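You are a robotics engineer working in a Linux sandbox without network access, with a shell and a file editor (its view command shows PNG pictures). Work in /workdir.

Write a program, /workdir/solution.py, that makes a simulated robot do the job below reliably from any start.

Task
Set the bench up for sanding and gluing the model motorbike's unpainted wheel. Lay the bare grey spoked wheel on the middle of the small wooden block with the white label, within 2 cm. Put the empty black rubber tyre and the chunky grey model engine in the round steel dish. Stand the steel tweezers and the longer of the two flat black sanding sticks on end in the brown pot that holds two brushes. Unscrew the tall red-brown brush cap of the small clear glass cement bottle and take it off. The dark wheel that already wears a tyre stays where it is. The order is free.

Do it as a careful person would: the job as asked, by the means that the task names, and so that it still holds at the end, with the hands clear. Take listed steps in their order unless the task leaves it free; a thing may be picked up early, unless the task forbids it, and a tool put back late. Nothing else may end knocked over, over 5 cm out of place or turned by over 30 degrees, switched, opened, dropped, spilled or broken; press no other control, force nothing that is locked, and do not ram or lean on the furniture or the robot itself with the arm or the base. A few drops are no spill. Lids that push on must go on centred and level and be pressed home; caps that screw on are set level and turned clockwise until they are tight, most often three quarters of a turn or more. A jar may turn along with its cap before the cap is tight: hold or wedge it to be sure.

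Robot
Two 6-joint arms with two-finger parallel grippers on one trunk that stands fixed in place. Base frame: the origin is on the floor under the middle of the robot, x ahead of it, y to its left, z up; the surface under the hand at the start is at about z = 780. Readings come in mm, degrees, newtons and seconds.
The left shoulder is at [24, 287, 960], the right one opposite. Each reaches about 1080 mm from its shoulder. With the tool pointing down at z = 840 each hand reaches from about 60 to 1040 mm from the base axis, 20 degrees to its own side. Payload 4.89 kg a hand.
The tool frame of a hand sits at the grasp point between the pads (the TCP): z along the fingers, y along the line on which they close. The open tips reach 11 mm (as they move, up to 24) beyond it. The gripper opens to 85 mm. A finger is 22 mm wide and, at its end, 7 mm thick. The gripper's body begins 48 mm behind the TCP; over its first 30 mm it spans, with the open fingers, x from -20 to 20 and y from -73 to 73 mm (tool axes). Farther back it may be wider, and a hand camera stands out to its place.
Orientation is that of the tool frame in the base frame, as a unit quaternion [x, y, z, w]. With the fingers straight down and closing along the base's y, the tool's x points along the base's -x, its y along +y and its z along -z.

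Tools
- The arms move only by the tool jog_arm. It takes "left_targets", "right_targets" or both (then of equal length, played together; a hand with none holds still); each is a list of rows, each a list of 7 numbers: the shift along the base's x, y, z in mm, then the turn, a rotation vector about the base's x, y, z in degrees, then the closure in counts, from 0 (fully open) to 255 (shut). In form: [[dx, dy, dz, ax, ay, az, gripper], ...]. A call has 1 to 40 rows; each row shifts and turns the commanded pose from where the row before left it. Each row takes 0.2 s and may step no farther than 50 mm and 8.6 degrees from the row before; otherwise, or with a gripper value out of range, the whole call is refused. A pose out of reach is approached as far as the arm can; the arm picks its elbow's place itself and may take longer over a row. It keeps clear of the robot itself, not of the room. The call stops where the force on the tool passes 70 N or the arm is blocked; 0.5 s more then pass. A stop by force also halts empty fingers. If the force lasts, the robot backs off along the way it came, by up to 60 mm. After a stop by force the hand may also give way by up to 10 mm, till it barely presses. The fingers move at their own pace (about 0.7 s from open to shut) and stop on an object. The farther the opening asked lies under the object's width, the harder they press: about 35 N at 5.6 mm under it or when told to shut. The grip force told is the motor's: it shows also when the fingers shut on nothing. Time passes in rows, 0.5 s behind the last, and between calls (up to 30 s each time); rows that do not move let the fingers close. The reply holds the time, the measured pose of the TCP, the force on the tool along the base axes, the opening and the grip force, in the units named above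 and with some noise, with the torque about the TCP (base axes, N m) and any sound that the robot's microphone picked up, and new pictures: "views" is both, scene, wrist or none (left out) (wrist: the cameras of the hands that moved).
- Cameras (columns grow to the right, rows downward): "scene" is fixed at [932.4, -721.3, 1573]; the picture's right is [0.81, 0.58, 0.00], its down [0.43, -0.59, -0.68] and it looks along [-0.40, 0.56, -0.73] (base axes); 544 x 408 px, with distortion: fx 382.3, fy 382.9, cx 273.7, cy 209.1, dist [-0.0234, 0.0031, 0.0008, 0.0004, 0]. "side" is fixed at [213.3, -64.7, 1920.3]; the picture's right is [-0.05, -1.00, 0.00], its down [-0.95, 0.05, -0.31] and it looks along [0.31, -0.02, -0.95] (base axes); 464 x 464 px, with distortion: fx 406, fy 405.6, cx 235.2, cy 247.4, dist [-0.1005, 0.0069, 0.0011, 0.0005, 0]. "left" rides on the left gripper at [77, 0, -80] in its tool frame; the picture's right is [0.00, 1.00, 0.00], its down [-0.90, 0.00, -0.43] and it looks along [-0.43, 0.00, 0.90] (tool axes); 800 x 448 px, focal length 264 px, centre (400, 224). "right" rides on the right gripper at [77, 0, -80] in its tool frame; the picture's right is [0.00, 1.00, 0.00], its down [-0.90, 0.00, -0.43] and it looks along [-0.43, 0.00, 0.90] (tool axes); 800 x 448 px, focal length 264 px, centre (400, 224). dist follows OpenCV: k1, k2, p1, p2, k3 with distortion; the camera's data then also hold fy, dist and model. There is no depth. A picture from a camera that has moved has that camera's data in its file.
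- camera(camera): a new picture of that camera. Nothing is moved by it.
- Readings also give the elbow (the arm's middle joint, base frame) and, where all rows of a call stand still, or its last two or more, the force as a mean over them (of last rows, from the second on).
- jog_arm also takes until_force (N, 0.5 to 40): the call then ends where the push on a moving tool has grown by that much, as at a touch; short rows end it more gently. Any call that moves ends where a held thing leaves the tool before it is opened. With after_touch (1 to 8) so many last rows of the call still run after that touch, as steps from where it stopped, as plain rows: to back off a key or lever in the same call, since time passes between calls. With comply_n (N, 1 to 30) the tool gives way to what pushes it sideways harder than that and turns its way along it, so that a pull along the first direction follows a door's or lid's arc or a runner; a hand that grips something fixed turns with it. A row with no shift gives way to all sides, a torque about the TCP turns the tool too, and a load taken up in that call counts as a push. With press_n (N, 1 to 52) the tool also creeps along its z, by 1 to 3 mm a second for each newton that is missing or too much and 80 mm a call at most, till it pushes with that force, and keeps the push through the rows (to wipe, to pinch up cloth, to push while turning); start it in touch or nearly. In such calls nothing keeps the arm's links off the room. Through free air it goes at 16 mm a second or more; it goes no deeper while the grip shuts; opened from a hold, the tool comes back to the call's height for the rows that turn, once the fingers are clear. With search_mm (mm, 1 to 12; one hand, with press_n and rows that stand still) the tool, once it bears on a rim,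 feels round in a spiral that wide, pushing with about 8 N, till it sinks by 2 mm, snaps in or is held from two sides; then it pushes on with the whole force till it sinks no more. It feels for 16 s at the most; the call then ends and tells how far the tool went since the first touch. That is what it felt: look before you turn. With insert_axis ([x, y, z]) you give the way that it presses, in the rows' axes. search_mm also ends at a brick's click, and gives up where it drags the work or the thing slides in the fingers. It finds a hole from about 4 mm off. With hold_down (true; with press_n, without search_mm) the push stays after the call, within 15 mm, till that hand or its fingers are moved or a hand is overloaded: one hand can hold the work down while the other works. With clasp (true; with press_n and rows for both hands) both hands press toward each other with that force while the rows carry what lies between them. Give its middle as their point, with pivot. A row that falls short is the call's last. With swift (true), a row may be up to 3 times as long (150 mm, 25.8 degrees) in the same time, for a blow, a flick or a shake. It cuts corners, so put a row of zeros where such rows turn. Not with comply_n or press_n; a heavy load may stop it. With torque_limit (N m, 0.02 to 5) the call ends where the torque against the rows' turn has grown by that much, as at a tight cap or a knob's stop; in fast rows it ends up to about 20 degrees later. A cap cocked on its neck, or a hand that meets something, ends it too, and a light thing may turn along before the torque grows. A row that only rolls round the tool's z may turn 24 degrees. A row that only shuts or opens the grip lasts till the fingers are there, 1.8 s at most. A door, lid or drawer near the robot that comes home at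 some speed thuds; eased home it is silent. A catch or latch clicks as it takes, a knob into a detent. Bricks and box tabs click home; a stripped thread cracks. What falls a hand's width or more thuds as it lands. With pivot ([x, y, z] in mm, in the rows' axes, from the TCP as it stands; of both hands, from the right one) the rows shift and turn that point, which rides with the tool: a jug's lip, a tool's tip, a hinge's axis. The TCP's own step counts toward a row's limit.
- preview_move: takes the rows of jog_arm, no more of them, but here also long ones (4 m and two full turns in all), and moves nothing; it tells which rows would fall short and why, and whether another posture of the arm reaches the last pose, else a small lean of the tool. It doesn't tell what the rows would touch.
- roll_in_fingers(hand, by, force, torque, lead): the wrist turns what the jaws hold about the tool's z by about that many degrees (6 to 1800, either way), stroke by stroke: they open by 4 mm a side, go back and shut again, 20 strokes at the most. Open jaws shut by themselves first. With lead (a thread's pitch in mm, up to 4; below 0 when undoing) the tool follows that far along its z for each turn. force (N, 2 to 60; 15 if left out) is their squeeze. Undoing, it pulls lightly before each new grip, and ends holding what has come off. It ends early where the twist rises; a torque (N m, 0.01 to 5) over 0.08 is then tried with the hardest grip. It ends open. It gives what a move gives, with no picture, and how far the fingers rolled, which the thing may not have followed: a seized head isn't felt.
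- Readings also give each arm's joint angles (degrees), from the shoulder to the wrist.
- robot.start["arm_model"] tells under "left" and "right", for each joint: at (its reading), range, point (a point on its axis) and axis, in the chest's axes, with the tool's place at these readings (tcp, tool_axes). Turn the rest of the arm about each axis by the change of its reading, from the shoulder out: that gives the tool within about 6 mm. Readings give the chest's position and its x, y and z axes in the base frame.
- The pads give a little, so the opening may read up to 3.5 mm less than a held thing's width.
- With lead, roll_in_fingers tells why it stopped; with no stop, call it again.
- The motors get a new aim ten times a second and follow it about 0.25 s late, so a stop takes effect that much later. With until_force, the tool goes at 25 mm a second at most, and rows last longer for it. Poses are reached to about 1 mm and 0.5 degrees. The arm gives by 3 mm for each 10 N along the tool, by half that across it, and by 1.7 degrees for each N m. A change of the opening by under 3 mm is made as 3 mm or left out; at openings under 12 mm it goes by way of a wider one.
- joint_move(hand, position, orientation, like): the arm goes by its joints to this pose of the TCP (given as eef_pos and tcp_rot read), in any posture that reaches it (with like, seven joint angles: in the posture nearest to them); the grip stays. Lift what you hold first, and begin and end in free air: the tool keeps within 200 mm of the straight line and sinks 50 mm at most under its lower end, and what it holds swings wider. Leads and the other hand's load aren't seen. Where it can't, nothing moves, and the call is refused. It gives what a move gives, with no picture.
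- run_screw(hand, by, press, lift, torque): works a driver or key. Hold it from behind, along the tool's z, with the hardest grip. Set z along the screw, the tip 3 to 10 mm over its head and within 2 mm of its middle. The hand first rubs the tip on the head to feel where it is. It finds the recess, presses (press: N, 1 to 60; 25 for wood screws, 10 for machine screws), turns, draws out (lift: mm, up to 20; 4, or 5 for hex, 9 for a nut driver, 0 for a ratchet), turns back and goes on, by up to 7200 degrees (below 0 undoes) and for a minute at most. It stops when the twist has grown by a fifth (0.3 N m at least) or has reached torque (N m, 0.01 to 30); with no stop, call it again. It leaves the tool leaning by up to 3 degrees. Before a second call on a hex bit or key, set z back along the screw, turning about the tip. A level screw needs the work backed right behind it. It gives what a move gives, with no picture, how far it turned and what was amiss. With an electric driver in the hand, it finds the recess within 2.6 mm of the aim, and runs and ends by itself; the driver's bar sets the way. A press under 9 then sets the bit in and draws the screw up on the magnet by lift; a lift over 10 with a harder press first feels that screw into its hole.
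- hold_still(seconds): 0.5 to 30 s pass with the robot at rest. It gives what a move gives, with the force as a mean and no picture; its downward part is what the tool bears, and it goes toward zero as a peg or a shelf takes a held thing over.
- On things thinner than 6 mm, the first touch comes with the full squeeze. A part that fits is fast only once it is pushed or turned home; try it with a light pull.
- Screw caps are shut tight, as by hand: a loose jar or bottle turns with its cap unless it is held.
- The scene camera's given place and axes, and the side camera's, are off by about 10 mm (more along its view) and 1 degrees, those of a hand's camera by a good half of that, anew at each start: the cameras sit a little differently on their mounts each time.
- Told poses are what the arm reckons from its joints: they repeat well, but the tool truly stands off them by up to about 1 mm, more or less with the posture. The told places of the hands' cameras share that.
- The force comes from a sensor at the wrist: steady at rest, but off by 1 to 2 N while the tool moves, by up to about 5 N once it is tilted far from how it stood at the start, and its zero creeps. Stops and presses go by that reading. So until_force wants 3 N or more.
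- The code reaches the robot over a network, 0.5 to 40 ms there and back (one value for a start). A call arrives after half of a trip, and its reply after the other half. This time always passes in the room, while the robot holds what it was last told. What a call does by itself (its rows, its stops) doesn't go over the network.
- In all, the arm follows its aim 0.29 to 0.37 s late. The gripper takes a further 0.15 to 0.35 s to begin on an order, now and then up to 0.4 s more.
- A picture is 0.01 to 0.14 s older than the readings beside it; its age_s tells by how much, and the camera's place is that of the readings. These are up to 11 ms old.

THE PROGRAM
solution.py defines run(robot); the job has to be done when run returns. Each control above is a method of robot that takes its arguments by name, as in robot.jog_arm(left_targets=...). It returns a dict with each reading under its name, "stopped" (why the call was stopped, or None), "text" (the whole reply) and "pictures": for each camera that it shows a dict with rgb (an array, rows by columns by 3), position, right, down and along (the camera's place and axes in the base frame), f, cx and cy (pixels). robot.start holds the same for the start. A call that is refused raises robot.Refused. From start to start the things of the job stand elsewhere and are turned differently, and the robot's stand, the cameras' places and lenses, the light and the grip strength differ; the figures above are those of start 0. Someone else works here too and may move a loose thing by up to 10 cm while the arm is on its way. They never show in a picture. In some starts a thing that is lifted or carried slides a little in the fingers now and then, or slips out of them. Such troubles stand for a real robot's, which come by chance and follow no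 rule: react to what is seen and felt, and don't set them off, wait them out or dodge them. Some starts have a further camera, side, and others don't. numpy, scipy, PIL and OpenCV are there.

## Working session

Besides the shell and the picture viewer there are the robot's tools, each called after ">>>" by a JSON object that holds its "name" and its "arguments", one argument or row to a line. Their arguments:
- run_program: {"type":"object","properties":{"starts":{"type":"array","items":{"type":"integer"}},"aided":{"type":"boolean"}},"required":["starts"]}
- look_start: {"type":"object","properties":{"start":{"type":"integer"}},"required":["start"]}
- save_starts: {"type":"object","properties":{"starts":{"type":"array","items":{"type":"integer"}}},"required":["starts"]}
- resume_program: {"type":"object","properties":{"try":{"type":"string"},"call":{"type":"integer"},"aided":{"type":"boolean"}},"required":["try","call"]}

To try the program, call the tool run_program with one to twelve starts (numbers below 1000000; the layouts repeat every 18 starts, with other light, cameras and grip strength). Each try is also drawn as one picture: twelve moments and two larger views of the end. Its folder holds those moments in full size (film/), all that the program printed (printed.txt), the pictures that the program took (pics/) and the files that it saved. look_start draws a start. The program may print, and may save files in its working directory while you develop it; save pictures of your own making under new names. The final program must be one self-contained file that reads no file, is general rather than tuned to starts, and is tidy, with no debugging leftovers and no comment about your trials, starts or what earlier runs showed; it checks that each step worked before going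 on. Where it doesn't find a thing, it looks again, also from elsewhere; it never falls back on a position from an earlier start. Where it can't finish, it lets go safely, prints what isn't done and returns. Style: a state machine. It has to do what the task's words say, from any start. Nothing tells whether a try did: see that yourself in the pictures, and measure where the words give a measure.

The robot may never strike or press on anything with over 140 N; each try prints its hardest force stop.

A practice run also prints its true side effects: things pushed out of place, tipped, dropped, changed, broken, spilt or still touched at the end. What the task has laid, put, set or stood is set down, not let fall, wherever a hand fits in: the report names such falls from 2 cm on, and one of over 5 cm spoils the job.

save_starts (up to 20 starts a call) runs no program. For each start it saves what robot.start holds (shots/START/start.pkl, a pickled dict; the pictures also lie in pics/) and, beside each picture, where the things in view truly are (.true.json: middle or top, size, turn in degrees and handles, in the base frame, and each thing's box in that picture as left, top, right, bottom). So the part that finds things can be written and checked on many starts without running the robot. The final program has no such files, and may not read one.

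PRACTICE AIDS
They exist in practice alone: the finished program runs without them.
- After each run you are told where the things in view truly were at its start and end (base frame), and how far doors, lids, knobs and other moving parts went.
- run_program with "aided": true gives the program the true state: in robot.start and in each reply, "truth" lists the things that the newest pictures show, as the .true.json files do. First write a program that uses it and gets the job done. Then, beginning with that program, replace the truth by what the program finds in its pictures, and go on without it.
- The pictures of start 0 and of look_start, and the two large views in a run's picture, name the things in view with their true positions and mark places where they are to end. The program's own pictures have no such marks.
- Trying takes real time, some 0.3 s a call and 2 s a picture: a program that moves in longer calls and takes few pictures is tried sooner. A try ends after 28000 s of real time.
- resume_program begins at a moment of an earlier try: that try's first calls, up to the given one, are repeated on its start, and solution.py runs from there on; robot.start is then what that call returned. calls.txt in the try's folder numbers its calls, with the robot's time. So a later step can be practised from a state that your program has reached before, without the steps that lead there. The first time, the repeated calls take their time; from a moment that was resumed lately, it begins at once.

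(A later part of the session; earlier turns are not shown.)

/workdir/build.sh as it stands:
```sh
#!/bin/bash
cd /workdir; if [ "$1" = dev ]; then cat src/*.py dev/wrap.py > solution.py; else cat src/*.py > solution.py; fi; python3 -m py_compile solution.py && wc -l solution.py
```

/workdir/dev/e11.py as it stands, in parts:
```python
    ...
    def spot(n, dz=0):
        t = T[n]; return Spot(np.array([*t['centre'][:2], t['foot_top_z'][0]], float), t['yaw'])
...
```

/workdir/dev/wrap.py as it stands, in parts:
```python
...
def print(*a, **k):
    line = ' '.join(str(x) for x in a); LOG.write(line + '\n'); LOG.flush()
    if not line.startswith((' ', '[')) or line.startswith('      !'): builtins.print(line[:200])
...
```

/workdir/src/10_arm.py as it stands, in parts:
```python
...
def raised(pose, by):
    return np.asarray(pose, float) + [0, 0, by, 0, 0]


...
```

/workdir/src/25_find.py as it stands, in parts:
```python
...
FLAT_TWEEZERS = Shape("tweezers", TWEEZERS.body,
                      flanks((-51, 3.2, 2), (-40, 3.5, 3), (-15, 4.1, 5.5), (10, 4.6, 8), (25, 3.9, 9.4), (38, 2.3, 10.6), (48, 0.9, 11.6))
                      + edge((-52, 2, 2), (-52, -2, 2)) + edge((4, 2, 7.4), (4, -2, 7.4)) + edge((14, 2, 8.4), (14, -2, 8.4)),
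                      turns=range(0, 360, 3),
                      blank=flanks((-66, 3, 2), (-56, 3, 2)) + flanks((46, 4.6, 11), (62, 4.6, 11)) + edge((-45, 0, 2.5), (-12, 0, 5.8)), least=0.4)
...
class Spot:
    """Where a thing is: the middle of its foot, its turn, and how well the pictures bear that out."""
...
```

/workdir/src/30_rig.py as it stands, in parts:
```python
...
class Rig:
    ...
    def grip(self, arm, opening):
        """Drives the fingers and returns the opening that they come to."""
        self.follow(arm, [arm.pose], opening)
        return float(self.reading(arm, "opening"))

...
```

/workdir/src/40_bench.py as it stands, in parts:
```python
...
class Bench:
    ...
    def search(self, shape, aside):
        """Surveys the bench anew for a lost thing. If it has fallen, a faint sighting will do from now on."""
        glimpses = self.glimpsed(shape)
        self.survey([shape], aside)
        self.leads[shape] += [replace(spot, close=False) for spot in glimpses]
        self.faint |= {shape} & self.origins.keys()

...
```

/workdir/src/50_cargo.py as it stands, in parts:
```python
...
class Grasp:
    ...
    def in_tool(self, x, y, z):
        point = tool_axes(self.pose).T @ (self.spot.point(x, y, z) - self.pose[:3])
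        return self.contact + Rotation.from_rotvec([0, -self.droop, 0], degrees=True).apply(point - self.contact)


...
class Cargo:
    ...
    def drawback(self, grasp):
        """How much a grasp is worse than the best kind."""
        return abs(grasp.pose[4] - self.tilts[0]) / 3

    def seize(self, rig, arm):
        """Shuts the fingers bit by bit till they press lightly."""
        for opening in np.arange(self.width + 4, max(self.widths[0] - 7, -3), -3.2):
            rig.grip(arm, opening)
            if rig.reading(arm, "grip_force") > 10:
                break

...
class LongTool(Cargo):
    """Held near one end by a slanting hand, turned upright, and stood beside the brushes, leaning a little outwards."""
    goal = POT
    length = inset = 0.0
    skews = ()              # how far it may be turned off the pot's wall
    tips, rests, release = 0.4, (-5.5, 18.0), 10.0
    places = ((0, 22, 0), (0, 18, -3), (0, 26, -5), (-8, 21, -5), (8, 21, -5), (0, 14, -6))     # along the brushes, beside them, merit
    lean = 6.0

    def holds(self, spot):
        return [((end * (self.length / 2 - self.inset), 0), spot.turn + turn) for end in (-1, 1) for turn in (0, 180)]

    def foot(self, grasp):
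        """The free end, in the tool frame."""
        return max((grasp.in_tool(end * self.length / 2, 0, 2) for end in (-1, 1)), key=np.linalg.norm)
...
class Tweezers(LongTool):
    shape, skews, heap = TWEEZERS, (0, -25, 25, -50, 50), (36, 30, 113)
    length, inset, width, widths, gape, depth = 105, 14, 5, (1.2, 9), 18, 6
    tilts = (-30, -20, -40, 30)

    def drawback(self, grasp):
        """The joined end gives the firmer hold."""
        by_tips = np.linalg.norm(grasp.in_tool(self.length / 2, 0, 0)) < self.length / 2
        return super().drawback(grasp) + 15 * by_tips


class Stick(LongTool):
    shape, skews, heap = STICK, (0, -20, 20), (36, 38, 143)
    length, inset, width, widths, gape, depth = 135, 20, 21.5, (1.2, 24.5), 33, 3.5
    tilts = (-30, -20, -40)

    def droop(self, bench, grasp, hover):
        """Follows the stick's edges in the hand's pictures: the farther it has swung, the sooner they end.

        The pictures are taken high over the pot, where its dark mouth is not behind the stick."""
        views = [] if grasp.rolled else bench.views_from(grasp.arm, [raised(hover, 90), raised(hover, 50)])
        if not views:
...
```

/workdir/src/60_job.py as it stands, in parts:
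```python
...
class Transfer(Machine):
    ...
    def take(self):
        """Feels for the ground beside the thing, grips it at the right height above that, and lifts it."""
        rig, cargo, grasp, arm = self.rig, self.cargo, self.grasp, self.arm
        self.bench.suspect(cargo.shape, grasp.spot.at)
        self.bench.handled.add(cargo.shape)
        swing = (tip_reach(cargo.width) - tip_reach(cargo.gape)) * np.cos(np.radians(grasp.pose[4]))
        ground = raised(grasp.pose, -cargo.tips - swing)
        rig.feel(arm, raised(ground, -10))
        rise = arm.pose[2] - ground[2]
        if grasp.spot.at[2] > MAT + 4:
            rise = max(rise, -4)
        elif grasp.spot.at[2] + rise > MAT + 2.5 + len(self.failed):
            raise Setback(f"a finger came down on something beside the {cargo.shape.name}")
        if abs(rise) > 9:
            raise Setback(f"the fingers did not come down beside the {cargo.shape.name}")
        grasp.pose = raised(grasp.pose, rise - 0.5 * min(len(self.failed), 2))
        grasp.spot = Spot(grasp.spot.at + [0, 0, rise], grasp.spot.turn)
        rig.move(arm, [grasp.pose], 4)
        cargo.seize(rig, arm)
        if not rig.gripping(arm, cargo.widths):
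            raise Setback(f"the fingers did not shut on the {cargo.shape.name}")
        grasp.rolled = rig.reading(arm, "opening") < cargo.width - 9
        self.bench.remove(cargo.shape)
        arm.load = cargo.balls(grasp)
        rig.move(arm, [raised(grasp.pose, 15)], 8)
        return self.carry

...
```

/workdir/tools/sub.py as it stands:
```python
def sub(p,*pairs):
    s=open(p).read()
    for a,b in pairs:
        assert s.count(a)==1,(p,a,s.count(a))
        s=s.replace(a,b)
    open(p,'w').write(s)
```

```bash
cd /workdir; sed -n '/start:tweezers/,$p' runs/029_start126/log.txt | grep -v turn_cap | cut -c1-230; grep -n "lay_cap" -A3 runs/029_start125/log.txt | cut -c1-200
```

```text
[230 t302 r569] start:tweezers
      look brush pot at [ 368.6 -354.4]: [ 370. -353.]0.53c [ 234. -317.]0.22
      located brush pot [ 369.6 -352.5  779.6] 6 s 0.53 
      look tweezers at [650.   59.6]: [789. 240.]0.49 [ 836. -326.]0.47 [798. 284.]0.44 [651.  60.]0.65c [651.  60.]0.65c
      located tweezers [650.9  59.6 778.9] 85 s 0.65 
      grasp left [647.2  16.2 806.  -94.8 -30. ]
[256 t327 r606] approach:tweezers
[264 t342 r623] take:tweezers
      feel 11.0 at [647.   16.  806.5 -95.1 -29.8]
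      ! call 269: stopped in row 1 (left hand): the held thing left the tool; the commanded pose is now the measured one
      squeeze 3.5 5.2
[271 t352 r669] carry:tweezers
      located brush pot [ 369.6 -352.5  779.6] 6 s 0.53 
      seat [ 363.6 -298.2  882.4  -83.7   64.6] off [-2.4 21.9  9. ] m 9.1
      ! call 273: stopped in row 7 (left hand): the held thing left the tool; the commanded pose is now the measured one
      ! call 273: ['heard: thud']
carry: the left hand was stopped: stopped in row 7 (left hand): the held thing left the tool; the commanded pose is now the measured one
[273 t354 r675] recover:tweezers
[275 t356 r678] find_fallen:tweezers
      located brush pot [ 369.6 -352.5  779.6] 6 s 0.53 
      look tweezers at [650.6  58.8]: [781.  59.]0.50 [651. 189.]0.50 [521.  59.]0.50 [651. -71.]0.50 [649.  51.]0.76c [649.  52.]0.66c
      located tweezers [649.2  51.2 781.1] 90 s 0.76 
[287 t364 r703] start:tweezers
      located brush pot [ 369.6 -352.5  779.6] 6 s 0.53 
      located tweezers [649.2  51.2 781.1] 90 s 0.76 
      grasp right [648.9   4.7 807.3 -90.3 -40. ]
[287 t364 r703] approach:tweezers
[295 t385 r726] take:tweezers
      feel 10.0 at [648.    2.  806.4 -90.2 -39.8]
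      squeeze 3.5 21.0
      ! call 300: stopped in row 3 (right hand): the held thing left the tool; the commanded pose is now the measured one
new: the right hand was stopped: stopped in row 3 (right hand): the held thing left the tool; the commanded pose is now the measured one
[300 t396 r767] recover:tweezers
[302 t399 r770] find_fallen:tweezers
      located brush pot [ 369.6 -352.5  779.6] 6 s 0.53 
      look tweezers at [647.8  51.3]: [778.  51.]0.50 [648. 181.]0.50 [518.  51.]0.50 [648. -79.]0.50 [649.  52.]0.69c [648.  51.]0.53c [611. -29.]0.39F
      located tweezers [649.4  51.8 779.6] 90 s 0.69 
[314 t408 r790] start:tweezers
      located brush pot [ 369.6 -352.5  779.6] 6 s 0.53 
      located tweezers [649.4  51.8 779.6] 90 s 0.69 
      grasp left [649.4   8.2 806.7 -90.  -30. ]
[314 t408 r790] approach:tweezers
[322 t427 r813] take:tweezers
      feel 10.3 at [649.3   8.5 806.5 -89.8 -29.8]
      squeeze 3.5 9.3
[329 t443 r897] carry:tweezers
      located brush pot [ 369.6 -352.5  779.6] 6 s 0.53 
      seat [ 363.6 -298.2  882.1  -83.7   65.2] off [-2.4 21.9  9. ] m 8.1
carry: the brush pot is no longer where it was
[332 t450 r956] recover:tweezers
[333 t451 r968] carry:tweezers
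      look brush pot at [ 369.6 -352.5]: [ 500. -353.]0.29 [ 370. -223.]0.29 [ 240. -353.]0.29 [ 370. -483.]0.29 [ 234. -317.]0.22 [ 370. -354.]0.23c
      look brush pot at [ 499.6 -352.5]: [ 370. -223.]0.29 [ 240. -353.]0.29 [ 370. -483.]0.29 [ 234. -317.]0.22 [ 369. -352.]0.26
      look brush pot at [ 369.6 -222.5]: [ 240. -353.]0.29 [ 370. -483.]0.29 [ 369. -352.]0.26 [ 234. -317.]0.22 [ 369. -353.]0.27
      look brush pot at [ 239.6 -352.5]: [ 370. -483.]0.29 [ 369. -353.]0.27 [ 369. -352.]0.26 [ 371. -354.]0.33
      look brush pot at [ 370.6 -353.9]: [ 370. -483.]0.29 [ 369. -353.]0.27c
      look brush pot at [ 369.6 -482.5]: [ 369. -352.]0.44
      look brush pot at [ 369.  -351.6]: [ 369. -352.]0.27c
carry: the brush pot is not to be seen
[423 t560 r1286] recover:tweezers
[424 t562 r1289] put_back:tweezers
      feel 25.9 at [650.3   6.8 805.8 -90.5 -29.9]
[429 t573 r1303] survey:tweezers
      lamp [ 837.2  464.5 1165. ] true None mounts {'left': array([ -0.4,  -0.4,   0.5,   1. ,   2.5, -12.7]), 'right': array([ 0.3,  0.1, -0.2, -4.8, -0.9,  4.1])}
      brush pot: [ 370. -353.]0.30 [240. 156.]0.17 [224. 139.]0.14 [236. 168.]0.14 
[485 t647 r1415] start:tweezers
      look brush pot at [ 370.  -352.8]: [240. 156.]0.17 [ 370. -353.]0.32c [ 234. -312.]0.20
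      located brush pot [ 369.6 -352.6  779.9] 9 s 0.32 
      look tweezers at [649.4  51.8]: [779.  52.]0.50 [649. 182.]0.50 [519.  52.]0.50 [649. -78.]0.50 [650.  54.]0.70c [648.  53.]0.63c [648.  53.]0.63c
      located tweezers [649.9  54.2 782. ] 90 s 0.70 
      grasp left [649.9  10.6 809.1 -90.  -30. ]
[509 t679 r1460] approach:tweezers
[517 t699 r1480] take:tweezers
      feel 7.4 at [649.5   8.  805.5 -89.9 -29.8]
      squeeze 3.5 11.1
[523 t710 r1493] carry:tweezers
      located brush pot [ 369.6 -352.6  779.9] 9 s 0.32 
      seat [ 361.2 -298.6  882.4  -81.1   65.2] off [-3.4 21.7  9. ] m 8.7
[528 t720 r1511] set_down:tweezers
      feel 12.2 at [ 360.8 -297.7  885.6  -81.3   65.2]
[531 t729 r1532] check_place:tweezers
      look brush pot at [ 369.6 -352.6]: [ 500. -353.]0.29 [ 370. -223.]0.29 [ 240. -353.]0.29 [ 370. -483.]0.29 [ 234. -312.]0.20 [240. 156.]0.17 [ 370. -353.]0.34c [ 233. -312.]0.18
      look brush pot at [ 499.6 -352.6]: [ 370. -223.]0.29 [ 240. -353.]0.29 [ 370. -483.]0.29 [ 370. -353.]0.34c [ 234. -312.]0.20 [ 233. -312.]0.18 [240. 156.]0.17 [ 365. -353.]0.20 [ 656. -275.]0.17
      look brush pot at [ 369.6 -222.6]: [ 240. -353.]0.29 [ 370. -483.]0.29 [ 370. -353.]0.34c [ 234. -312.]0.20 [ 365. -353.]0.20 [ 233. -312.]0.18 [ 656. -275.]0.17 [240. 156.]0.17 [ 369. -353.]0.31
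      look brush pot at [ 369.3 -352.8]: [ 240. -353.]0.29 [ 370. -483.]0.29 [ 370. -353.]0.34c [ 234. -312.]0.20 [ 233. -312.]0.18 [ 656. -275.]0.17 [240. 156.]0.17 [ 369. -353.]0.35c [ 232. -313.]0.19
      look brush pot at [ 239.6 -352.6]: [ 370. -483.]0.29 [ 369. -353.]0.35c [ 370. -353.]0.34c [ 656. -275.]0.17 [240. 156.]0.17 [ 370. -353.]0.32
      look brush pot at [ 370.  -353.5]: [ 370. -483.]0.29 [ 369. -353.]0.35c [ 370. -353.]0.34c [ 656. -275.]0.17 [240. 156.]0.17 [ 370. -353.]0.35c [ 234. -314.]0.19
      located brush pot [ 369.7 -352.7  779.6] 11 s 0.35 
      in_place tweezers True [-39.  93.   8.]0.34
[605 t787 r1631] start:sanding stick
      located brush pot [ 369.7 -352.7  779.6] 11 s 0.35 
      look sanding stick at [ 901.8 -249.6]: [1021.  194.]0.31 [957. 260.]0.27 [ 902. -250.]0.58c [ 904. -271.]0.25c
      located sanding stick [ 902.2 -250.3  782.6] -154 s 0.58 
      grasp right [ 858.6 -271.2  809.5 -154.3  -20. ]
[617 t803 r1654] approach:sanding stick
[623 t814 r1665] take:sanding stick
      feel 10.8 at [ 856.9 -269.3  808.8 -153.6  -19.7]
      squeeze 21.5 17.3
[629 t823 r1676] carry:sanding stick
      located brush pot [ 369.7 -352.7  779.6] 11 s 0.35 
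      seat [ 363.5 -363.   906.4  -79.3   63.7] off [ -4.  -22.1   9. ] m -1.5
      droop 2.0
[640 t836 r1701] set_down:sanding stick
      feel 9.0 at [ 363.2 -362.5  906.4  -78.9   63.8]
[643 t845 r1724] check_place:sanding stick
      look brush pot at [ 369.7 -352.7]: [ 500. -353.]0.29 [ 370. -223.]0.29 [ 240. -353.]0.29 [ 370. -483.]0.29 [ 234. -314.]0.19 [ 656. -275.]0.17 [240. 156.]0.17 [ 370. -354.]0.32c [ 370. -355.]0.32c [ 234. -315.]0.20
      look brush pot at [ 499.7 -352.7]: [ 370. -223.]0.29 [ 240. -353.]0.29 [ 370. -483.]0.29 [ 370. -354.]0.32c [ 370. -355.]0.32c [ 234. -315.]0.20 [ 234. -314.]0.19 [ 656. -275.]0.17 [240. 156.]0.17
      look brush pot at [ 369.7 -222.7]: [ 240. -353.]0.29 [ 370. -483.]0.29 [ 370. -354.]0.32c [ 370. -355.]0.32c [ 234. -315.]0.20 [ 234. -314.]0.19 [ 656. -275.]0.17 [240. 156.]0.17 [ 370. -357.]0.27
      look brush pot at [ 239.7 -352.7]: [ 370. -483.]0.29 [ 370. -357.]0.27 [ 370. -354.]0.32c [ 370. -355.]0.32c [ 656. -275.]0.17 [240. 156.]0.17 [ 371. -355.]0.33
      look brush pot at [ 370.6 -355.4]: [ 370. -483.]0.29 [ 370. -354.]0.32c [ 370. -355.]0.32c [ 656. -275.]0.17 [240. 156.]0.17 [ 370. -355.]0.32c [ 235. -316.]0.20
      look brush pot at [ 369.7 -482.7]: [ 370. -354.]0.32c [ 370. -355.]0.32c [ 370. -355.]0.32c [ 235. -316.]0.20 [ 656. -275.]0.17 [240. 156.]0.17 [ 370. -354.]0.35
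      look brush pot at [ 369.9 -353.9]: [ 370. -354.]0.32c [ 370. -355.]0.32c [ 370. -355.]0.32c [ 235. -316.]0.20 [ 656. -275.]0.17 [240. 156.]0.17 [ 370. -355.]0.33c [ 234. -315.]0.20
      located brush pot [ 369.8 -354.9  779.6] 1 s 0.33 
      in_place sanding stick True [-97. 133.   4.]0.17
[727 t908 r1832] start:cap
      look cement bottle at [ 929.4 -138.4]: [ 930. -138.]0.72c
      located cement bottle [ 929.9 -137.9  782. ] 0 s 0.72 
[739 t924 r1851] hold_bottle:cap
      feel None at [ 926.5 -125.1  806.2  105.   -60. ]
      holder left 105 turner 65
[749 t945 r1871] reach_cap:cap
      feel None at [ 920.6 -144.4  849.2   35.    35. ]
[779 t1010 r2014] lift_cap:cap
      pull 1.2
      pull 0.9
      feel None at [ 930.9 -149.2  903.7   95.    35. ]
[783 t1018 r2033] release_bottle:cap
[787 t1028 r2049] lay_cap:cap
      feel 10.9 at [842.9 -74.  808.6 120.2 -55.1]
[793 t1051 r2099] check_cap:cap
[805 t1058 r2115] review:
      look wooden block at [402.6 269.4]: [533. 269.]0.50 [403. 399.]0.50 [273. 269.]0.50 [403. 139.]0.50 [402. 269.]0.78c
      located wooden block [402.3 269.4 780.8] 117 s 0.78 
      in_place wheel True [ 0.  0. 16.]0.80
      look steel dish at [504.1  10.1]: [634.  10.]0.40 [504. 140.]0.40 [374.  10.]0.40 [ 504. -120.]0.40 [504.  10.]0.68c
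      located steel dish [503.5  10.2 781.4] 0 s 0.68 
      in_place engine True [-7. 13. 12.]0.35
      in_place tyre True [  8. -12.  15.]0.23
      look brush pot at [ 369.8 -354.9]: [ 500. -355.]0.29 [ 370. -225.]0.29 [ 240. -355.]0.29 [ 370. -485.]0.29 [ 235. -316.]0.20 [ 234. -315.]0.20 [ 656. -275.]0.17 [240. 156.]0.17 [ 370. -355.]0.31c
      look brush pot at [ 499.8 -354.9]: [ 370. -225.]0.29 [ 240. -355.]0.29 [ 370. -485.]0.29 [ 370. -355.]0.31c [ 235. -316.]0.20 [ 234. -315.]0.20 [ 656. -275.]0.17 [240. 156.]0.17 [ 369. -356.]0.22
      look brush pot at [ 369.8 -224.9]: [ 240. -355.]0.29 [ 370. -485.]0.29 [ 370. -355.]0.31c [ 369. -356.]0.22 [ 235. -316.]0.20 [ 234. -315.]0.20 [ 656. -275.]0.17 [240. 156.]0.17 [ 370. -356.]0.28
      look brush pot at [ 239.8 -354.9]: [ 370. -485.]0.29 [ 370. -356.]0.28 [ 370. -355.]0.31c [ 369. -356.]0.22 [ 656. -275.]0.17 [240. 156.]0.17 [ 368. -354.]0.34
      look brush pot at [ 368.1 -354. ]: [ 370. -485.]0.29 [ 370. -355.]0.31c [ 656. -275.]0.17 [240. 156.]0.17 [ 370. -355.]0.32c [ 234. -315.]0.20
      look brush pot at [ 369.8 -484.9]: [ 370. -355.]0.32c [ 370. -355.]0.31c [ 234. -315.]0.20 [ 656. -275.]0.17 [240. 156.]0.17 [ 370. -356.]0.37
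      look brush pot at [ 369.7 -356.4]: [ 370. -355.]0.32c [ 370. -355.]0.31c [ 234. -315.]0.20 [ 656. -275.]0.17 [240. 156.]0.17 [ 370. -355.]0.32c [ 235. -315.]0.19
      located brush pot [ 369.8 -355.   779.3] 0 s 0.32 
      in_place tweezers True [-101.  160.    3.]0.36
      in_place sanding stick True [  7. -28.   2.]0.12
[917 t1154 r2293] finish:
The job is done.
end calls 919 t 1168 real 2307 rss 897
126:[399 t531 r1060] lay_cap:cap
127:lay_cap: there is no clear way for the right hand
128-[399 t531 r1066] recover:cap
129-[400 t538 r1074] release_bottle:cap
130:[400 t538 r1074] lay_cap:cap
131-      feel 8.9 at [766.1 -62.2 806.6 119.9 -55. ]
132-[405 t549 r1095] check_cap:cap
133-[417 t556 r1107] review:
```

View /workdir/runs/029_start126/film.png

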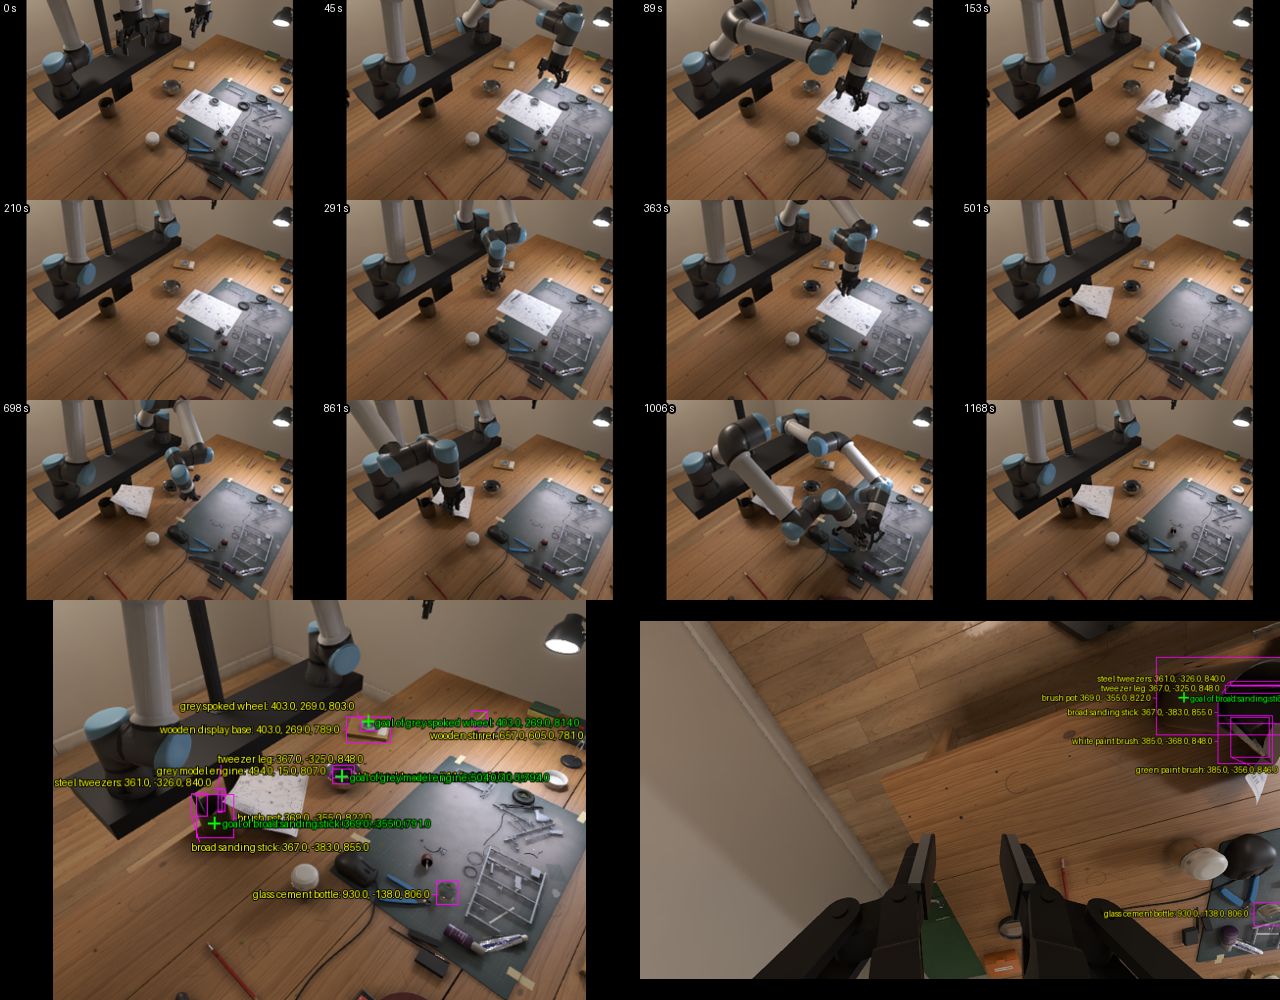

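```bash
cd /workdir && python3 - <<'E'
import re
t=open('runs/029_start126/replies.txt').read().split('== ')[1:]
for b in t:
    n=int(b.split()[0])
    if 264<=n<=273 or 296<=n<=300 or 323<=n<=331 or 518<=n<=523:
        side='right' if 296<=n<=300 else 'left'
        L=[l for l in b.split('\n') if l.startswith((side+'_eef',side+'_wrist',side+'_open',side+'_grip','stopped','heard'))]
        print(b.split('\n')[0],' | '.join(l.replace(side+'_','') for l in L)[:260])
E
sed -n 1,60p runs/029_start126/replies.txt | cut -c1-200 | head -30; ls runs/029_start126/ runs/029_start126/film
```

```text
264 jog_arm approach:tweezers eef_pos: [646.4, 16.2, 824.7] | wrist_force: [-0.3, -0.4, 0.8] | opening: 17.7 | grip_force: 0.1
265 jog_arm take:tweezers eef_pos: [647.0, 16.0, 806.5] | wrist_force: [-0.3, 0.1, 2.6] | opening: 17.7 | grip_force: 0.1 | stopped in row 7 (left hand): the force on the tool changed by as much as was asked; the commanded pose now lies on the row's line, as far along as the tool got
266 jog_arm take:tweezers eef_pos: [646.6, 16.4, 806.6] | wrist_force: [-0.2, -0.1, 2.0] | opening: 17.7 | grip_force: 0.0
267 jog_arm take:tweezers eef_pos: [646.6, 16.3, 806.6] | wrist_force: [-0.2, -0.6, 1.3] | opening: 9.6 | grip_force: 0.0
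268 jog_arm take:tweezers eef_pos: [646.6, 16.3, 806.6] | wrist_force: [-0.1, -0.3, 1.2] | opening: 3.5 | grip_force: 1.1
269 jog_arm take:tweezers eef_pos: [646.6, 16.3, 806.6] | wrist_force: [-0.3, -0.3, 1.1] | opening: 3.5 | grip_force: 5.1 | stopped in row 1 (left hand): the held thing left the tool; the commanded pose is now the measured one
270 jog_arm take:tweezers eef_pos: [646.6, 16.3, 806.6] | wrist_force: [-0.2, -0.3, 1.5] | opening: 3.5 | grip_force: 5.2
271 jog_arm take:tweezers eef_pos: [647.0, 15.5, 821.9] | wrist_force: [-0.6, -0.1, 0.9] | opening: 3.5 | grip_force: 4.6
272 preview_move carry:tweezers 
273 jog_arm carry:tweezers eef_pos: [647.0, 15.4, 1012.5] | wrist_force: [-0.1, -0.5, 0.7] | opening: 0.0 | grip_force: 28.4 | heard: thud | stopped in row 7 (left hand): the held thing left the tool; the commanded pose is now the measured one
296 jog_arm take:tweezers eef_pos: [648.0, 2.0, 806.4] | wrist_force: [-0.3, -0.9, 0.3] | opening: 18.0 | grip_force: 0.1 | stopped in row 8 (right hand): the force on the tool changed by as much as was asked; the commanded pose now lies on the row's line, as far along as the tool got
297 jog_arm take:tweezers eef_pos: [647.8, 4.9, 806.5] | wrist_force: [-0.8, -0.4, -0.6] | opening: 18.0 | grip_force: 0.2
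298 jog_arm take:tweezers eef_pos: [647.7, 4.8, 806.7] | wrist_force: [-0.8, -0.8, 0.2] | opening: 8.4 | grip_force: 0.2
299 jog_arm take:tweezers eef_pos: [647.7, 4.8, 806.7] | wrist_force: [-1.0, -0.5, -0.6] | opening: 3.5 | grip_force: 21.0
300 jog_arm take:tweezers eef_pos: [647.7, 4.9, 820.4] | wrist_force: [-1.0, -0.4, -1.2] | opening: 5.2 | grip_force: 0.1 | stopped in row 3 (right hand): the held thing left the tool; the commanded pose is now the measured one
323 jog_arm take:tweezers eef_pos: [649.3, 8.5, 806.5] | wrist_force: [-0.3, -0.5, 3.3] | opening: 18.0 | grip_force: 0.2 | stopped in row 8 (left hand): the force on the tool changed by as much as was asked; the commanded pose now lies on the row's line, as far along as the tool got
324 jog_arm take:tweezers eef_pos: [649.6, 7.8, 806.3] | wrist_force: [-0.6, -0.2, 3.6] | opening: 18.0 | grip_force: 0.0
325 jog_arm take:tweezers eef_pos: [649.6, 7.5, 806.7] | wrist_force: [-0.2, 0.5, 4.4] | opening: 8.4 | grip_force: 1.6
326 jog_arm take:tweezers eef_pos: [648.7, 7.4, 806.4] | wrist_force: [-0.5, 0.1, 3.9] | opening: 6.4 | grip_force: 0.1
327 jog_arm take:tweezers eef_pos: [649.1, 7.1, 806.3] | wrist_force: [0.0, 0.2, 4.5] | opening: 12.5 | grip_force: 0.1
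328 jog_arm take:tweezers eef_pos: [649.1, 7.0, 806.3] | wrist_force: [-0.2, 0.3, 4.8] | opening: 3.5 | grip_force: 9.3
329 jog_arm take:tweezers eef_pos: [649.4, 7.3, 820.9] | wrist_force: [0.0, -0.3, 0.7] | opening: 3.5 | grip_force: 8.8
330 preview_move carry:tweezers 
331 jog_arm carry:tweezers eef_pos: [373.4, -398.8, 967.3] | wrist_force: [1.0, 0.8, 0.1] | opening: 3.5 | grip_force: 9.3
518 jog_arm take:tweezers eef_pos: [649.5, 8.0, 805.5] | wrist_force: [0.3, 0.2, 2.5] | opening: 18.8 | grip_force: 0.1 | stopped in row 9 (left hand): the force on the tool changed by as much as was asked; the commanded pose now lies on the row's line, as far along as the tool got
519 jog_arm take:tweezers eef_pos: [649.8, 10.4, 805.6] | wrist_force: [0.1, -2.1, 4.4] | opening: 18.8 | grip_force: 0.1
520 jog_arm take:tweezers eef_pos: [649.6, 10.4, 805.7] | wrist_force: [-0.8, 0.0, 2.5] | opening: 9.9 | grip_force: 0.3
521 jog_arm take:tweezers eef_pos: [649.8, 10.0, 805.6] | wrist_force: [-1.0, 0.0, 4.9] | opening: 5.5 | grip_force: 0.0
522 jog_arm take:tweezers eef_pos: [650.3, 10.3, 805.5] | wrist_force: [-1.7, -0.8, 4.8] | opening: 3.5 | grip_force: 11.1
523 jog_arm take:tweezers eef_pos: [649.7, 10.6, 819.9] | wrist_force: [0.3, 0.2, 1.1] | opening: 3.5 | grip_force: 10.9
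== 1 preview_move survey:
every row is in reach
== 2 jog_arm survey:
t: 3.9
left_eef_pos: [529.5, 185.7, 1091.8]
left_tcp_rot: [-0.001, 1.0, -0.001, 0.0]
left_wrist_force: [0.5, 0.2, -0.1]
left_mean force: [0.46, 0.26, -0.16]
left_torque: [-0.03, 0.07, 0.01]
left_opening: 85.3
left_grip_force: 0.0
left_joint angles: [11.7, 2.5, 0.0, 95.0, 97.5, 89.9, 11.8]
left_elbow: [77.1, 409.1, 1385.0]
right_eef_pos: [329.7, -689.5, 1059.6]
right_tcp_rot: [0.174, 0.985, 0.002, -0.001]
right_wrist_force: [-0.1, 0.1, 0.5]
right_mean force: [-0.33, -0.82, 0.46]
right_torque: [0.01, 0.0, 0.02]
right_opening: 85.3
right_grip_force: 0.2
right_joint angles: [-65.6, -17.7, 0.0, 116.9, 99.0, 90.0, -45.6]
right_elbow: [13.0, -300.0, 1364.9]
right joints allow a turn about the tool's z of: [220.0, -130.0]
chest position: [0.2, -0.0, 959.9]
chest axes: [[1.0, 0.0, 0.0], [0.0, 1.0, 0.0001], [0.0, -0.0001, 1.0]]
== 3 preview_move survey:
every row is in reach
== 4 jog_arm survey:
t: 6.0
left_eef_pos: [469.3, 350.3, 1019.5]
runs/029_start126/:
calls.txt
film
film.png
log.pkl
log.txt
pics
printed.txt
replies.txt
solution.py

runs/029_start126/film:
00_0s.png
01_45s.png
02_89s.png
03_153s.png
04_210s.png
05_291s.png
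06_363s.png
07_501s.png
08_698s.png
09_861s.png
10_1006s.png
11_1168s.png
```

```bash
cd /workdir && python3 - <<'E'
import re,glob,os
for f in sorted(glob.glob('runs/0[12]*/replies.txt')):
    t=open(f).read().split('== ')[1:]
    out=[];cur=None
    for b in t:
        h=b.split('\n')[0]
        if 'jog_arm' not in h: continue
        tag=h.split(' ',2)[2]
        if not tag.endswith(('tweezers','stick')): continue
        if tag.startswith('take') or (tag.startswith('carry') and cur is not None):
            op={s:float(re.search(s+r'_opening: ([-\d.]+)',b).group(1)) for s in ('left','right')}
            gf={s:float(re.search(s+r'_grip_force: ([-\d.]+)',b).group(1)) for s in ('left','right')}
            if tag.startswith('take') and cur is None:
                m=re.search(r'\((left|right) hand\)',b); cur=[m.group(1) if m else min(op,key=op.get),tag[5:8],[]]
            s=cur[0]; cur[2].append(f"{op[s]:.1f}/{gf[s]:.0f}"+('L' if 'left the tool' in b else ''))
            if tag.startswith('carry'): out.append(cur); cur=None
        elif cur is not None: out.append(cur); cur=None
    for o in out:
        if o[1]=='twe': print(f.split('/')[1],o[0][0],' '.join(o[2][2:]))
E
```

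```text
017_start101 l 16.8/0 8.0/0 4.8/0 3.2/37 3.2/37 3.2/36
017_start103 l 16.6/0 16.6/0 16.6/0 16.6/0 16.6/0 16.6/0L
017_start103 l 16.6/0 16.6/0 16.6/0 16.6/0 16.6/0 16.6/0
017_start105 l 17.6/0 6.8/0 4.0/0 3.6/28 3.6/29 3.6/29
017_start106 r 16.3/0 16.3/0 16.3/0 16.3/0 16.3/0 16.3/0
017_start107 l 16.1/0 16.1/0 16.1/0 16.1/0 16.1/0 16.1/0
019_start101 l 7.7/0 3.2/0 3.2/37 3.2/37 0.0/30L
019_start106 l 8.4/0 4.4/0 3.6/41 3.6/42 3.6/42
019_start107 r 6.9/0 5.5/0 3.2/34 3.2/35 3.2/35
020_start101 l 7.7/0 4.8/0 2.9/37 2.9/36 0.0/30L
020_start101 l 8.0/0 4.0/0 3.5/37 3.5/37 3.5/37
020_start103 l 7.8/0 3.7/1 3.7/40 3.7/39 3.7/40
020_start106 l 7.6/0 3.6/0 3.6/42 3.6/42 3.2/42
024_start110 l 7.3/0 4.5/0 3.5/28 3.5/29 3.5/29
024_start111 l 7.9/0 4.0/0 3.6/35 3.6/36 3.6/36
024_start112 l 7.6/0 3.9/1 3.7/39 3.7/39 3.7/39
025_start113 l 7.3/0 5.0/0 3.6/45 3.6/45 3.6/45
025_start114 l 7.9/0 4.9/0 3.6/31 3.6/31 3.6/31
025_start115 r 7.9/0 4.0/0 3.6/38 3.6/38 3.6/38
025_start115 r 8.3/0 4.7/0 3.6/38 3.6/38 3.6/38
027_start118 l 6.8/0 4.0/0 3.2/39 3.2/38 18.8/0
027_start118 r 8.4/1 5.5/6 4.8/39 4.8/39 0.0/32
027_start119 l 6.9/0 3.9/0 3.3/35 0.0/28L
027_start119 l 8.1/0 3.9/0 3.3/36 3.3/34 18.9/0
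027_start119 r 8.1/0 6.9/30
027_start119 r 8.1/0 5.7/6 5.7/6 5.7/6 5.7/6 0.0/28L
027_start119 r 8.1/0 5.1/3 4.5/35 4.5/35 0.0/26L
027_start120 l 6.8/0 4.8/0 3.6/44 3.6/44 19.2/0
028_start121 l 8.4/0 6.3/0 12.2/0L 3.5/34 3.5/33 3.5/34 27.3/0
028_start121 l 8.8/0 5.6/0 3.5/34 3.1/0L
028_start121 l 8.4/0 5.2/0 11.2/0 3.5/34 3.5/34 3.5/34 27.3/0
028_start122 r 10.0/0 6.0/0 3.6/2 3.6/41 3.6/42 3.6/41 27.2/0
028_start123 l 9.2/0 4.8/0 10.8/1 3.6/5 3.6/4 3.6/4 27.2/0
028_start123 l 8.4/0 5.6/1 0.0/22
028_start123 l 10.0/0 6.4/1 2.0/0L 0.0/25
028_start123 l 10.0/0 6.0/0 10.8/0 0.0/26
028_start123 l 10.0/0 6.0/0 11.2/0 0.0/26
028_start123 l 10.0/0 5.2/0 2.0/0 0.0/26
028_start123 l 10.0/0 6.0/0 10.8/0 0.0/25
028_start123 l 10.0/0 6.4/0 2.0/0 0.0/26
028_start123 l 10.0/0 6.0/0 3.6/1 0.0/25
028_start123 l 10.0/0 5.2/0 10.8/0 0.0/26
028_start123 l 10.0/0 5.6/0 3.6/0 0.0/26
029_start124 l 8.0/0 5.2/0 3.6/4 3.6/40 3.6/39 3.6/39
029_start125 r 8.4/0 6.7/0 3.6/2 3.6/34 3.6/35 3.6/34
029_start126 l 9.6/0 3.5/1 3.5/5L 3.5/5 3.5/5 0.0/28L
029_start126 r 8.4/0 3.5/21 5.2/0L
029_start126 l 8.4/2 6.4/0 12.5/0 3.5/9 3.5/9 3.5/9
029_start126 l 9.9/0 5.5/0 3.5/11 3.5/11 3.5/11
```

```bash
cd /workdir && python3 - <<'E'
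import sys; sys.path.insert(0,'tools')
from sub import sub
sub('src/50_cargo.py',
('''        """Shuts the fingers bit by bit till they press lightly."""
        for opening in np.arange(self.width + 4, max(self.widths[0] - 7, -3), -3.2):
            rig.grip(arm, opening)
''','''        """Shuts the fingers bit by bit till they press lightly; a thin thing is only held by shutting them right up."""
        for opening in np.arange(self.width + 4, self.widths[0] - 7, -3.2):
            rig.grip(arm, opening if opening > 12 else 0)
'''),
('''    tips, rests, release = 0.4, (-5.5, 18.0), 10.0
''','''    rests, release = (-5.5, 18.0), 10.0
'''),
('length, inset, width, widths, gape, depth = 105, 14, 5, (1.2, 9), 18, 6','length, inset, width, widths, gape, tips, depth = 105, 14, 5, (1.2, 9), 18, 1.6, 6'),
('length, inset, width, widths, gape, depth = 135, 20, 21.5, (1.2, 24.5), 33, 3.5','length, inset, width, widths, gape, tips, depth = 135, 20, 21.5, (1.2, 24.5), 33, 1.0, 3.5'),
('''        """The joined end gives the firmer hold."""
        by_tips = np.linalg.norm(grasp.in_tool(self.length / 2, 0, 0)) < self.length / 2
        return super().drawback(grasp) + 15 * by_tips
''','''        """The joined end gives the firmer hold, unless they lie flat: then only the points stand high enough."""
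        by_points = np.linalg.norm(grasp.in_tool(self.length / 2, 0, 0)) < self.length / 2
        return super().drawback(grasp) + 15 * (by_points != (grasp.spot.look is FLAT_TWEEZERS))
'''))
sub('src/60_job.py',
('''        grasp.pose = raised(grasp.pose, rise - 0.5 * min(len(self.failed), 2))
        grasp.spot = Spot(grasp.spot.at + [0, 0, rise], grasp.spot.turn)
''','''        grasp.pose, grasp.spot = raised(grasp.pose, rise), replace(grasp.spot, at=grasp.spot.at + [0, 0, rise])
'''))
E
sed -i "s/^ONLY = .*/ONLY = ['tweezers', 'sanding stick']/; s/^SCATTER = .*/SCATTER = {'tweezers': 4, 'sanding stick': 2}/" dev/wrap.py && ./build.sh dev; grep -n "def seize" -A8 src/50_cargo.py | head -12
```

```text
1983 solution.py
68:    def seize(self, rig, arm):
69-        """Shuts the fingers bit by bit till they press lightly; a thin thing is only held by shutting them right up."""
70-        for opening in np.arange(self.width + 4, self.widths[0] - 7, -3.2):
71-            rig.grip(arm, opening if opening > 12 else 0)
72-            if rig.reading(arm, "grip_force") > 10:
73-                break
74-
75-    def balls(self, grasp):
76-        """The held thing as balls in the tool frame that reach no lower than its foot."""
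--
128:    def seize(self, rig, arm):
129-        """The fingertips swing down as they squash it, so the hand rises between two grips."""
```

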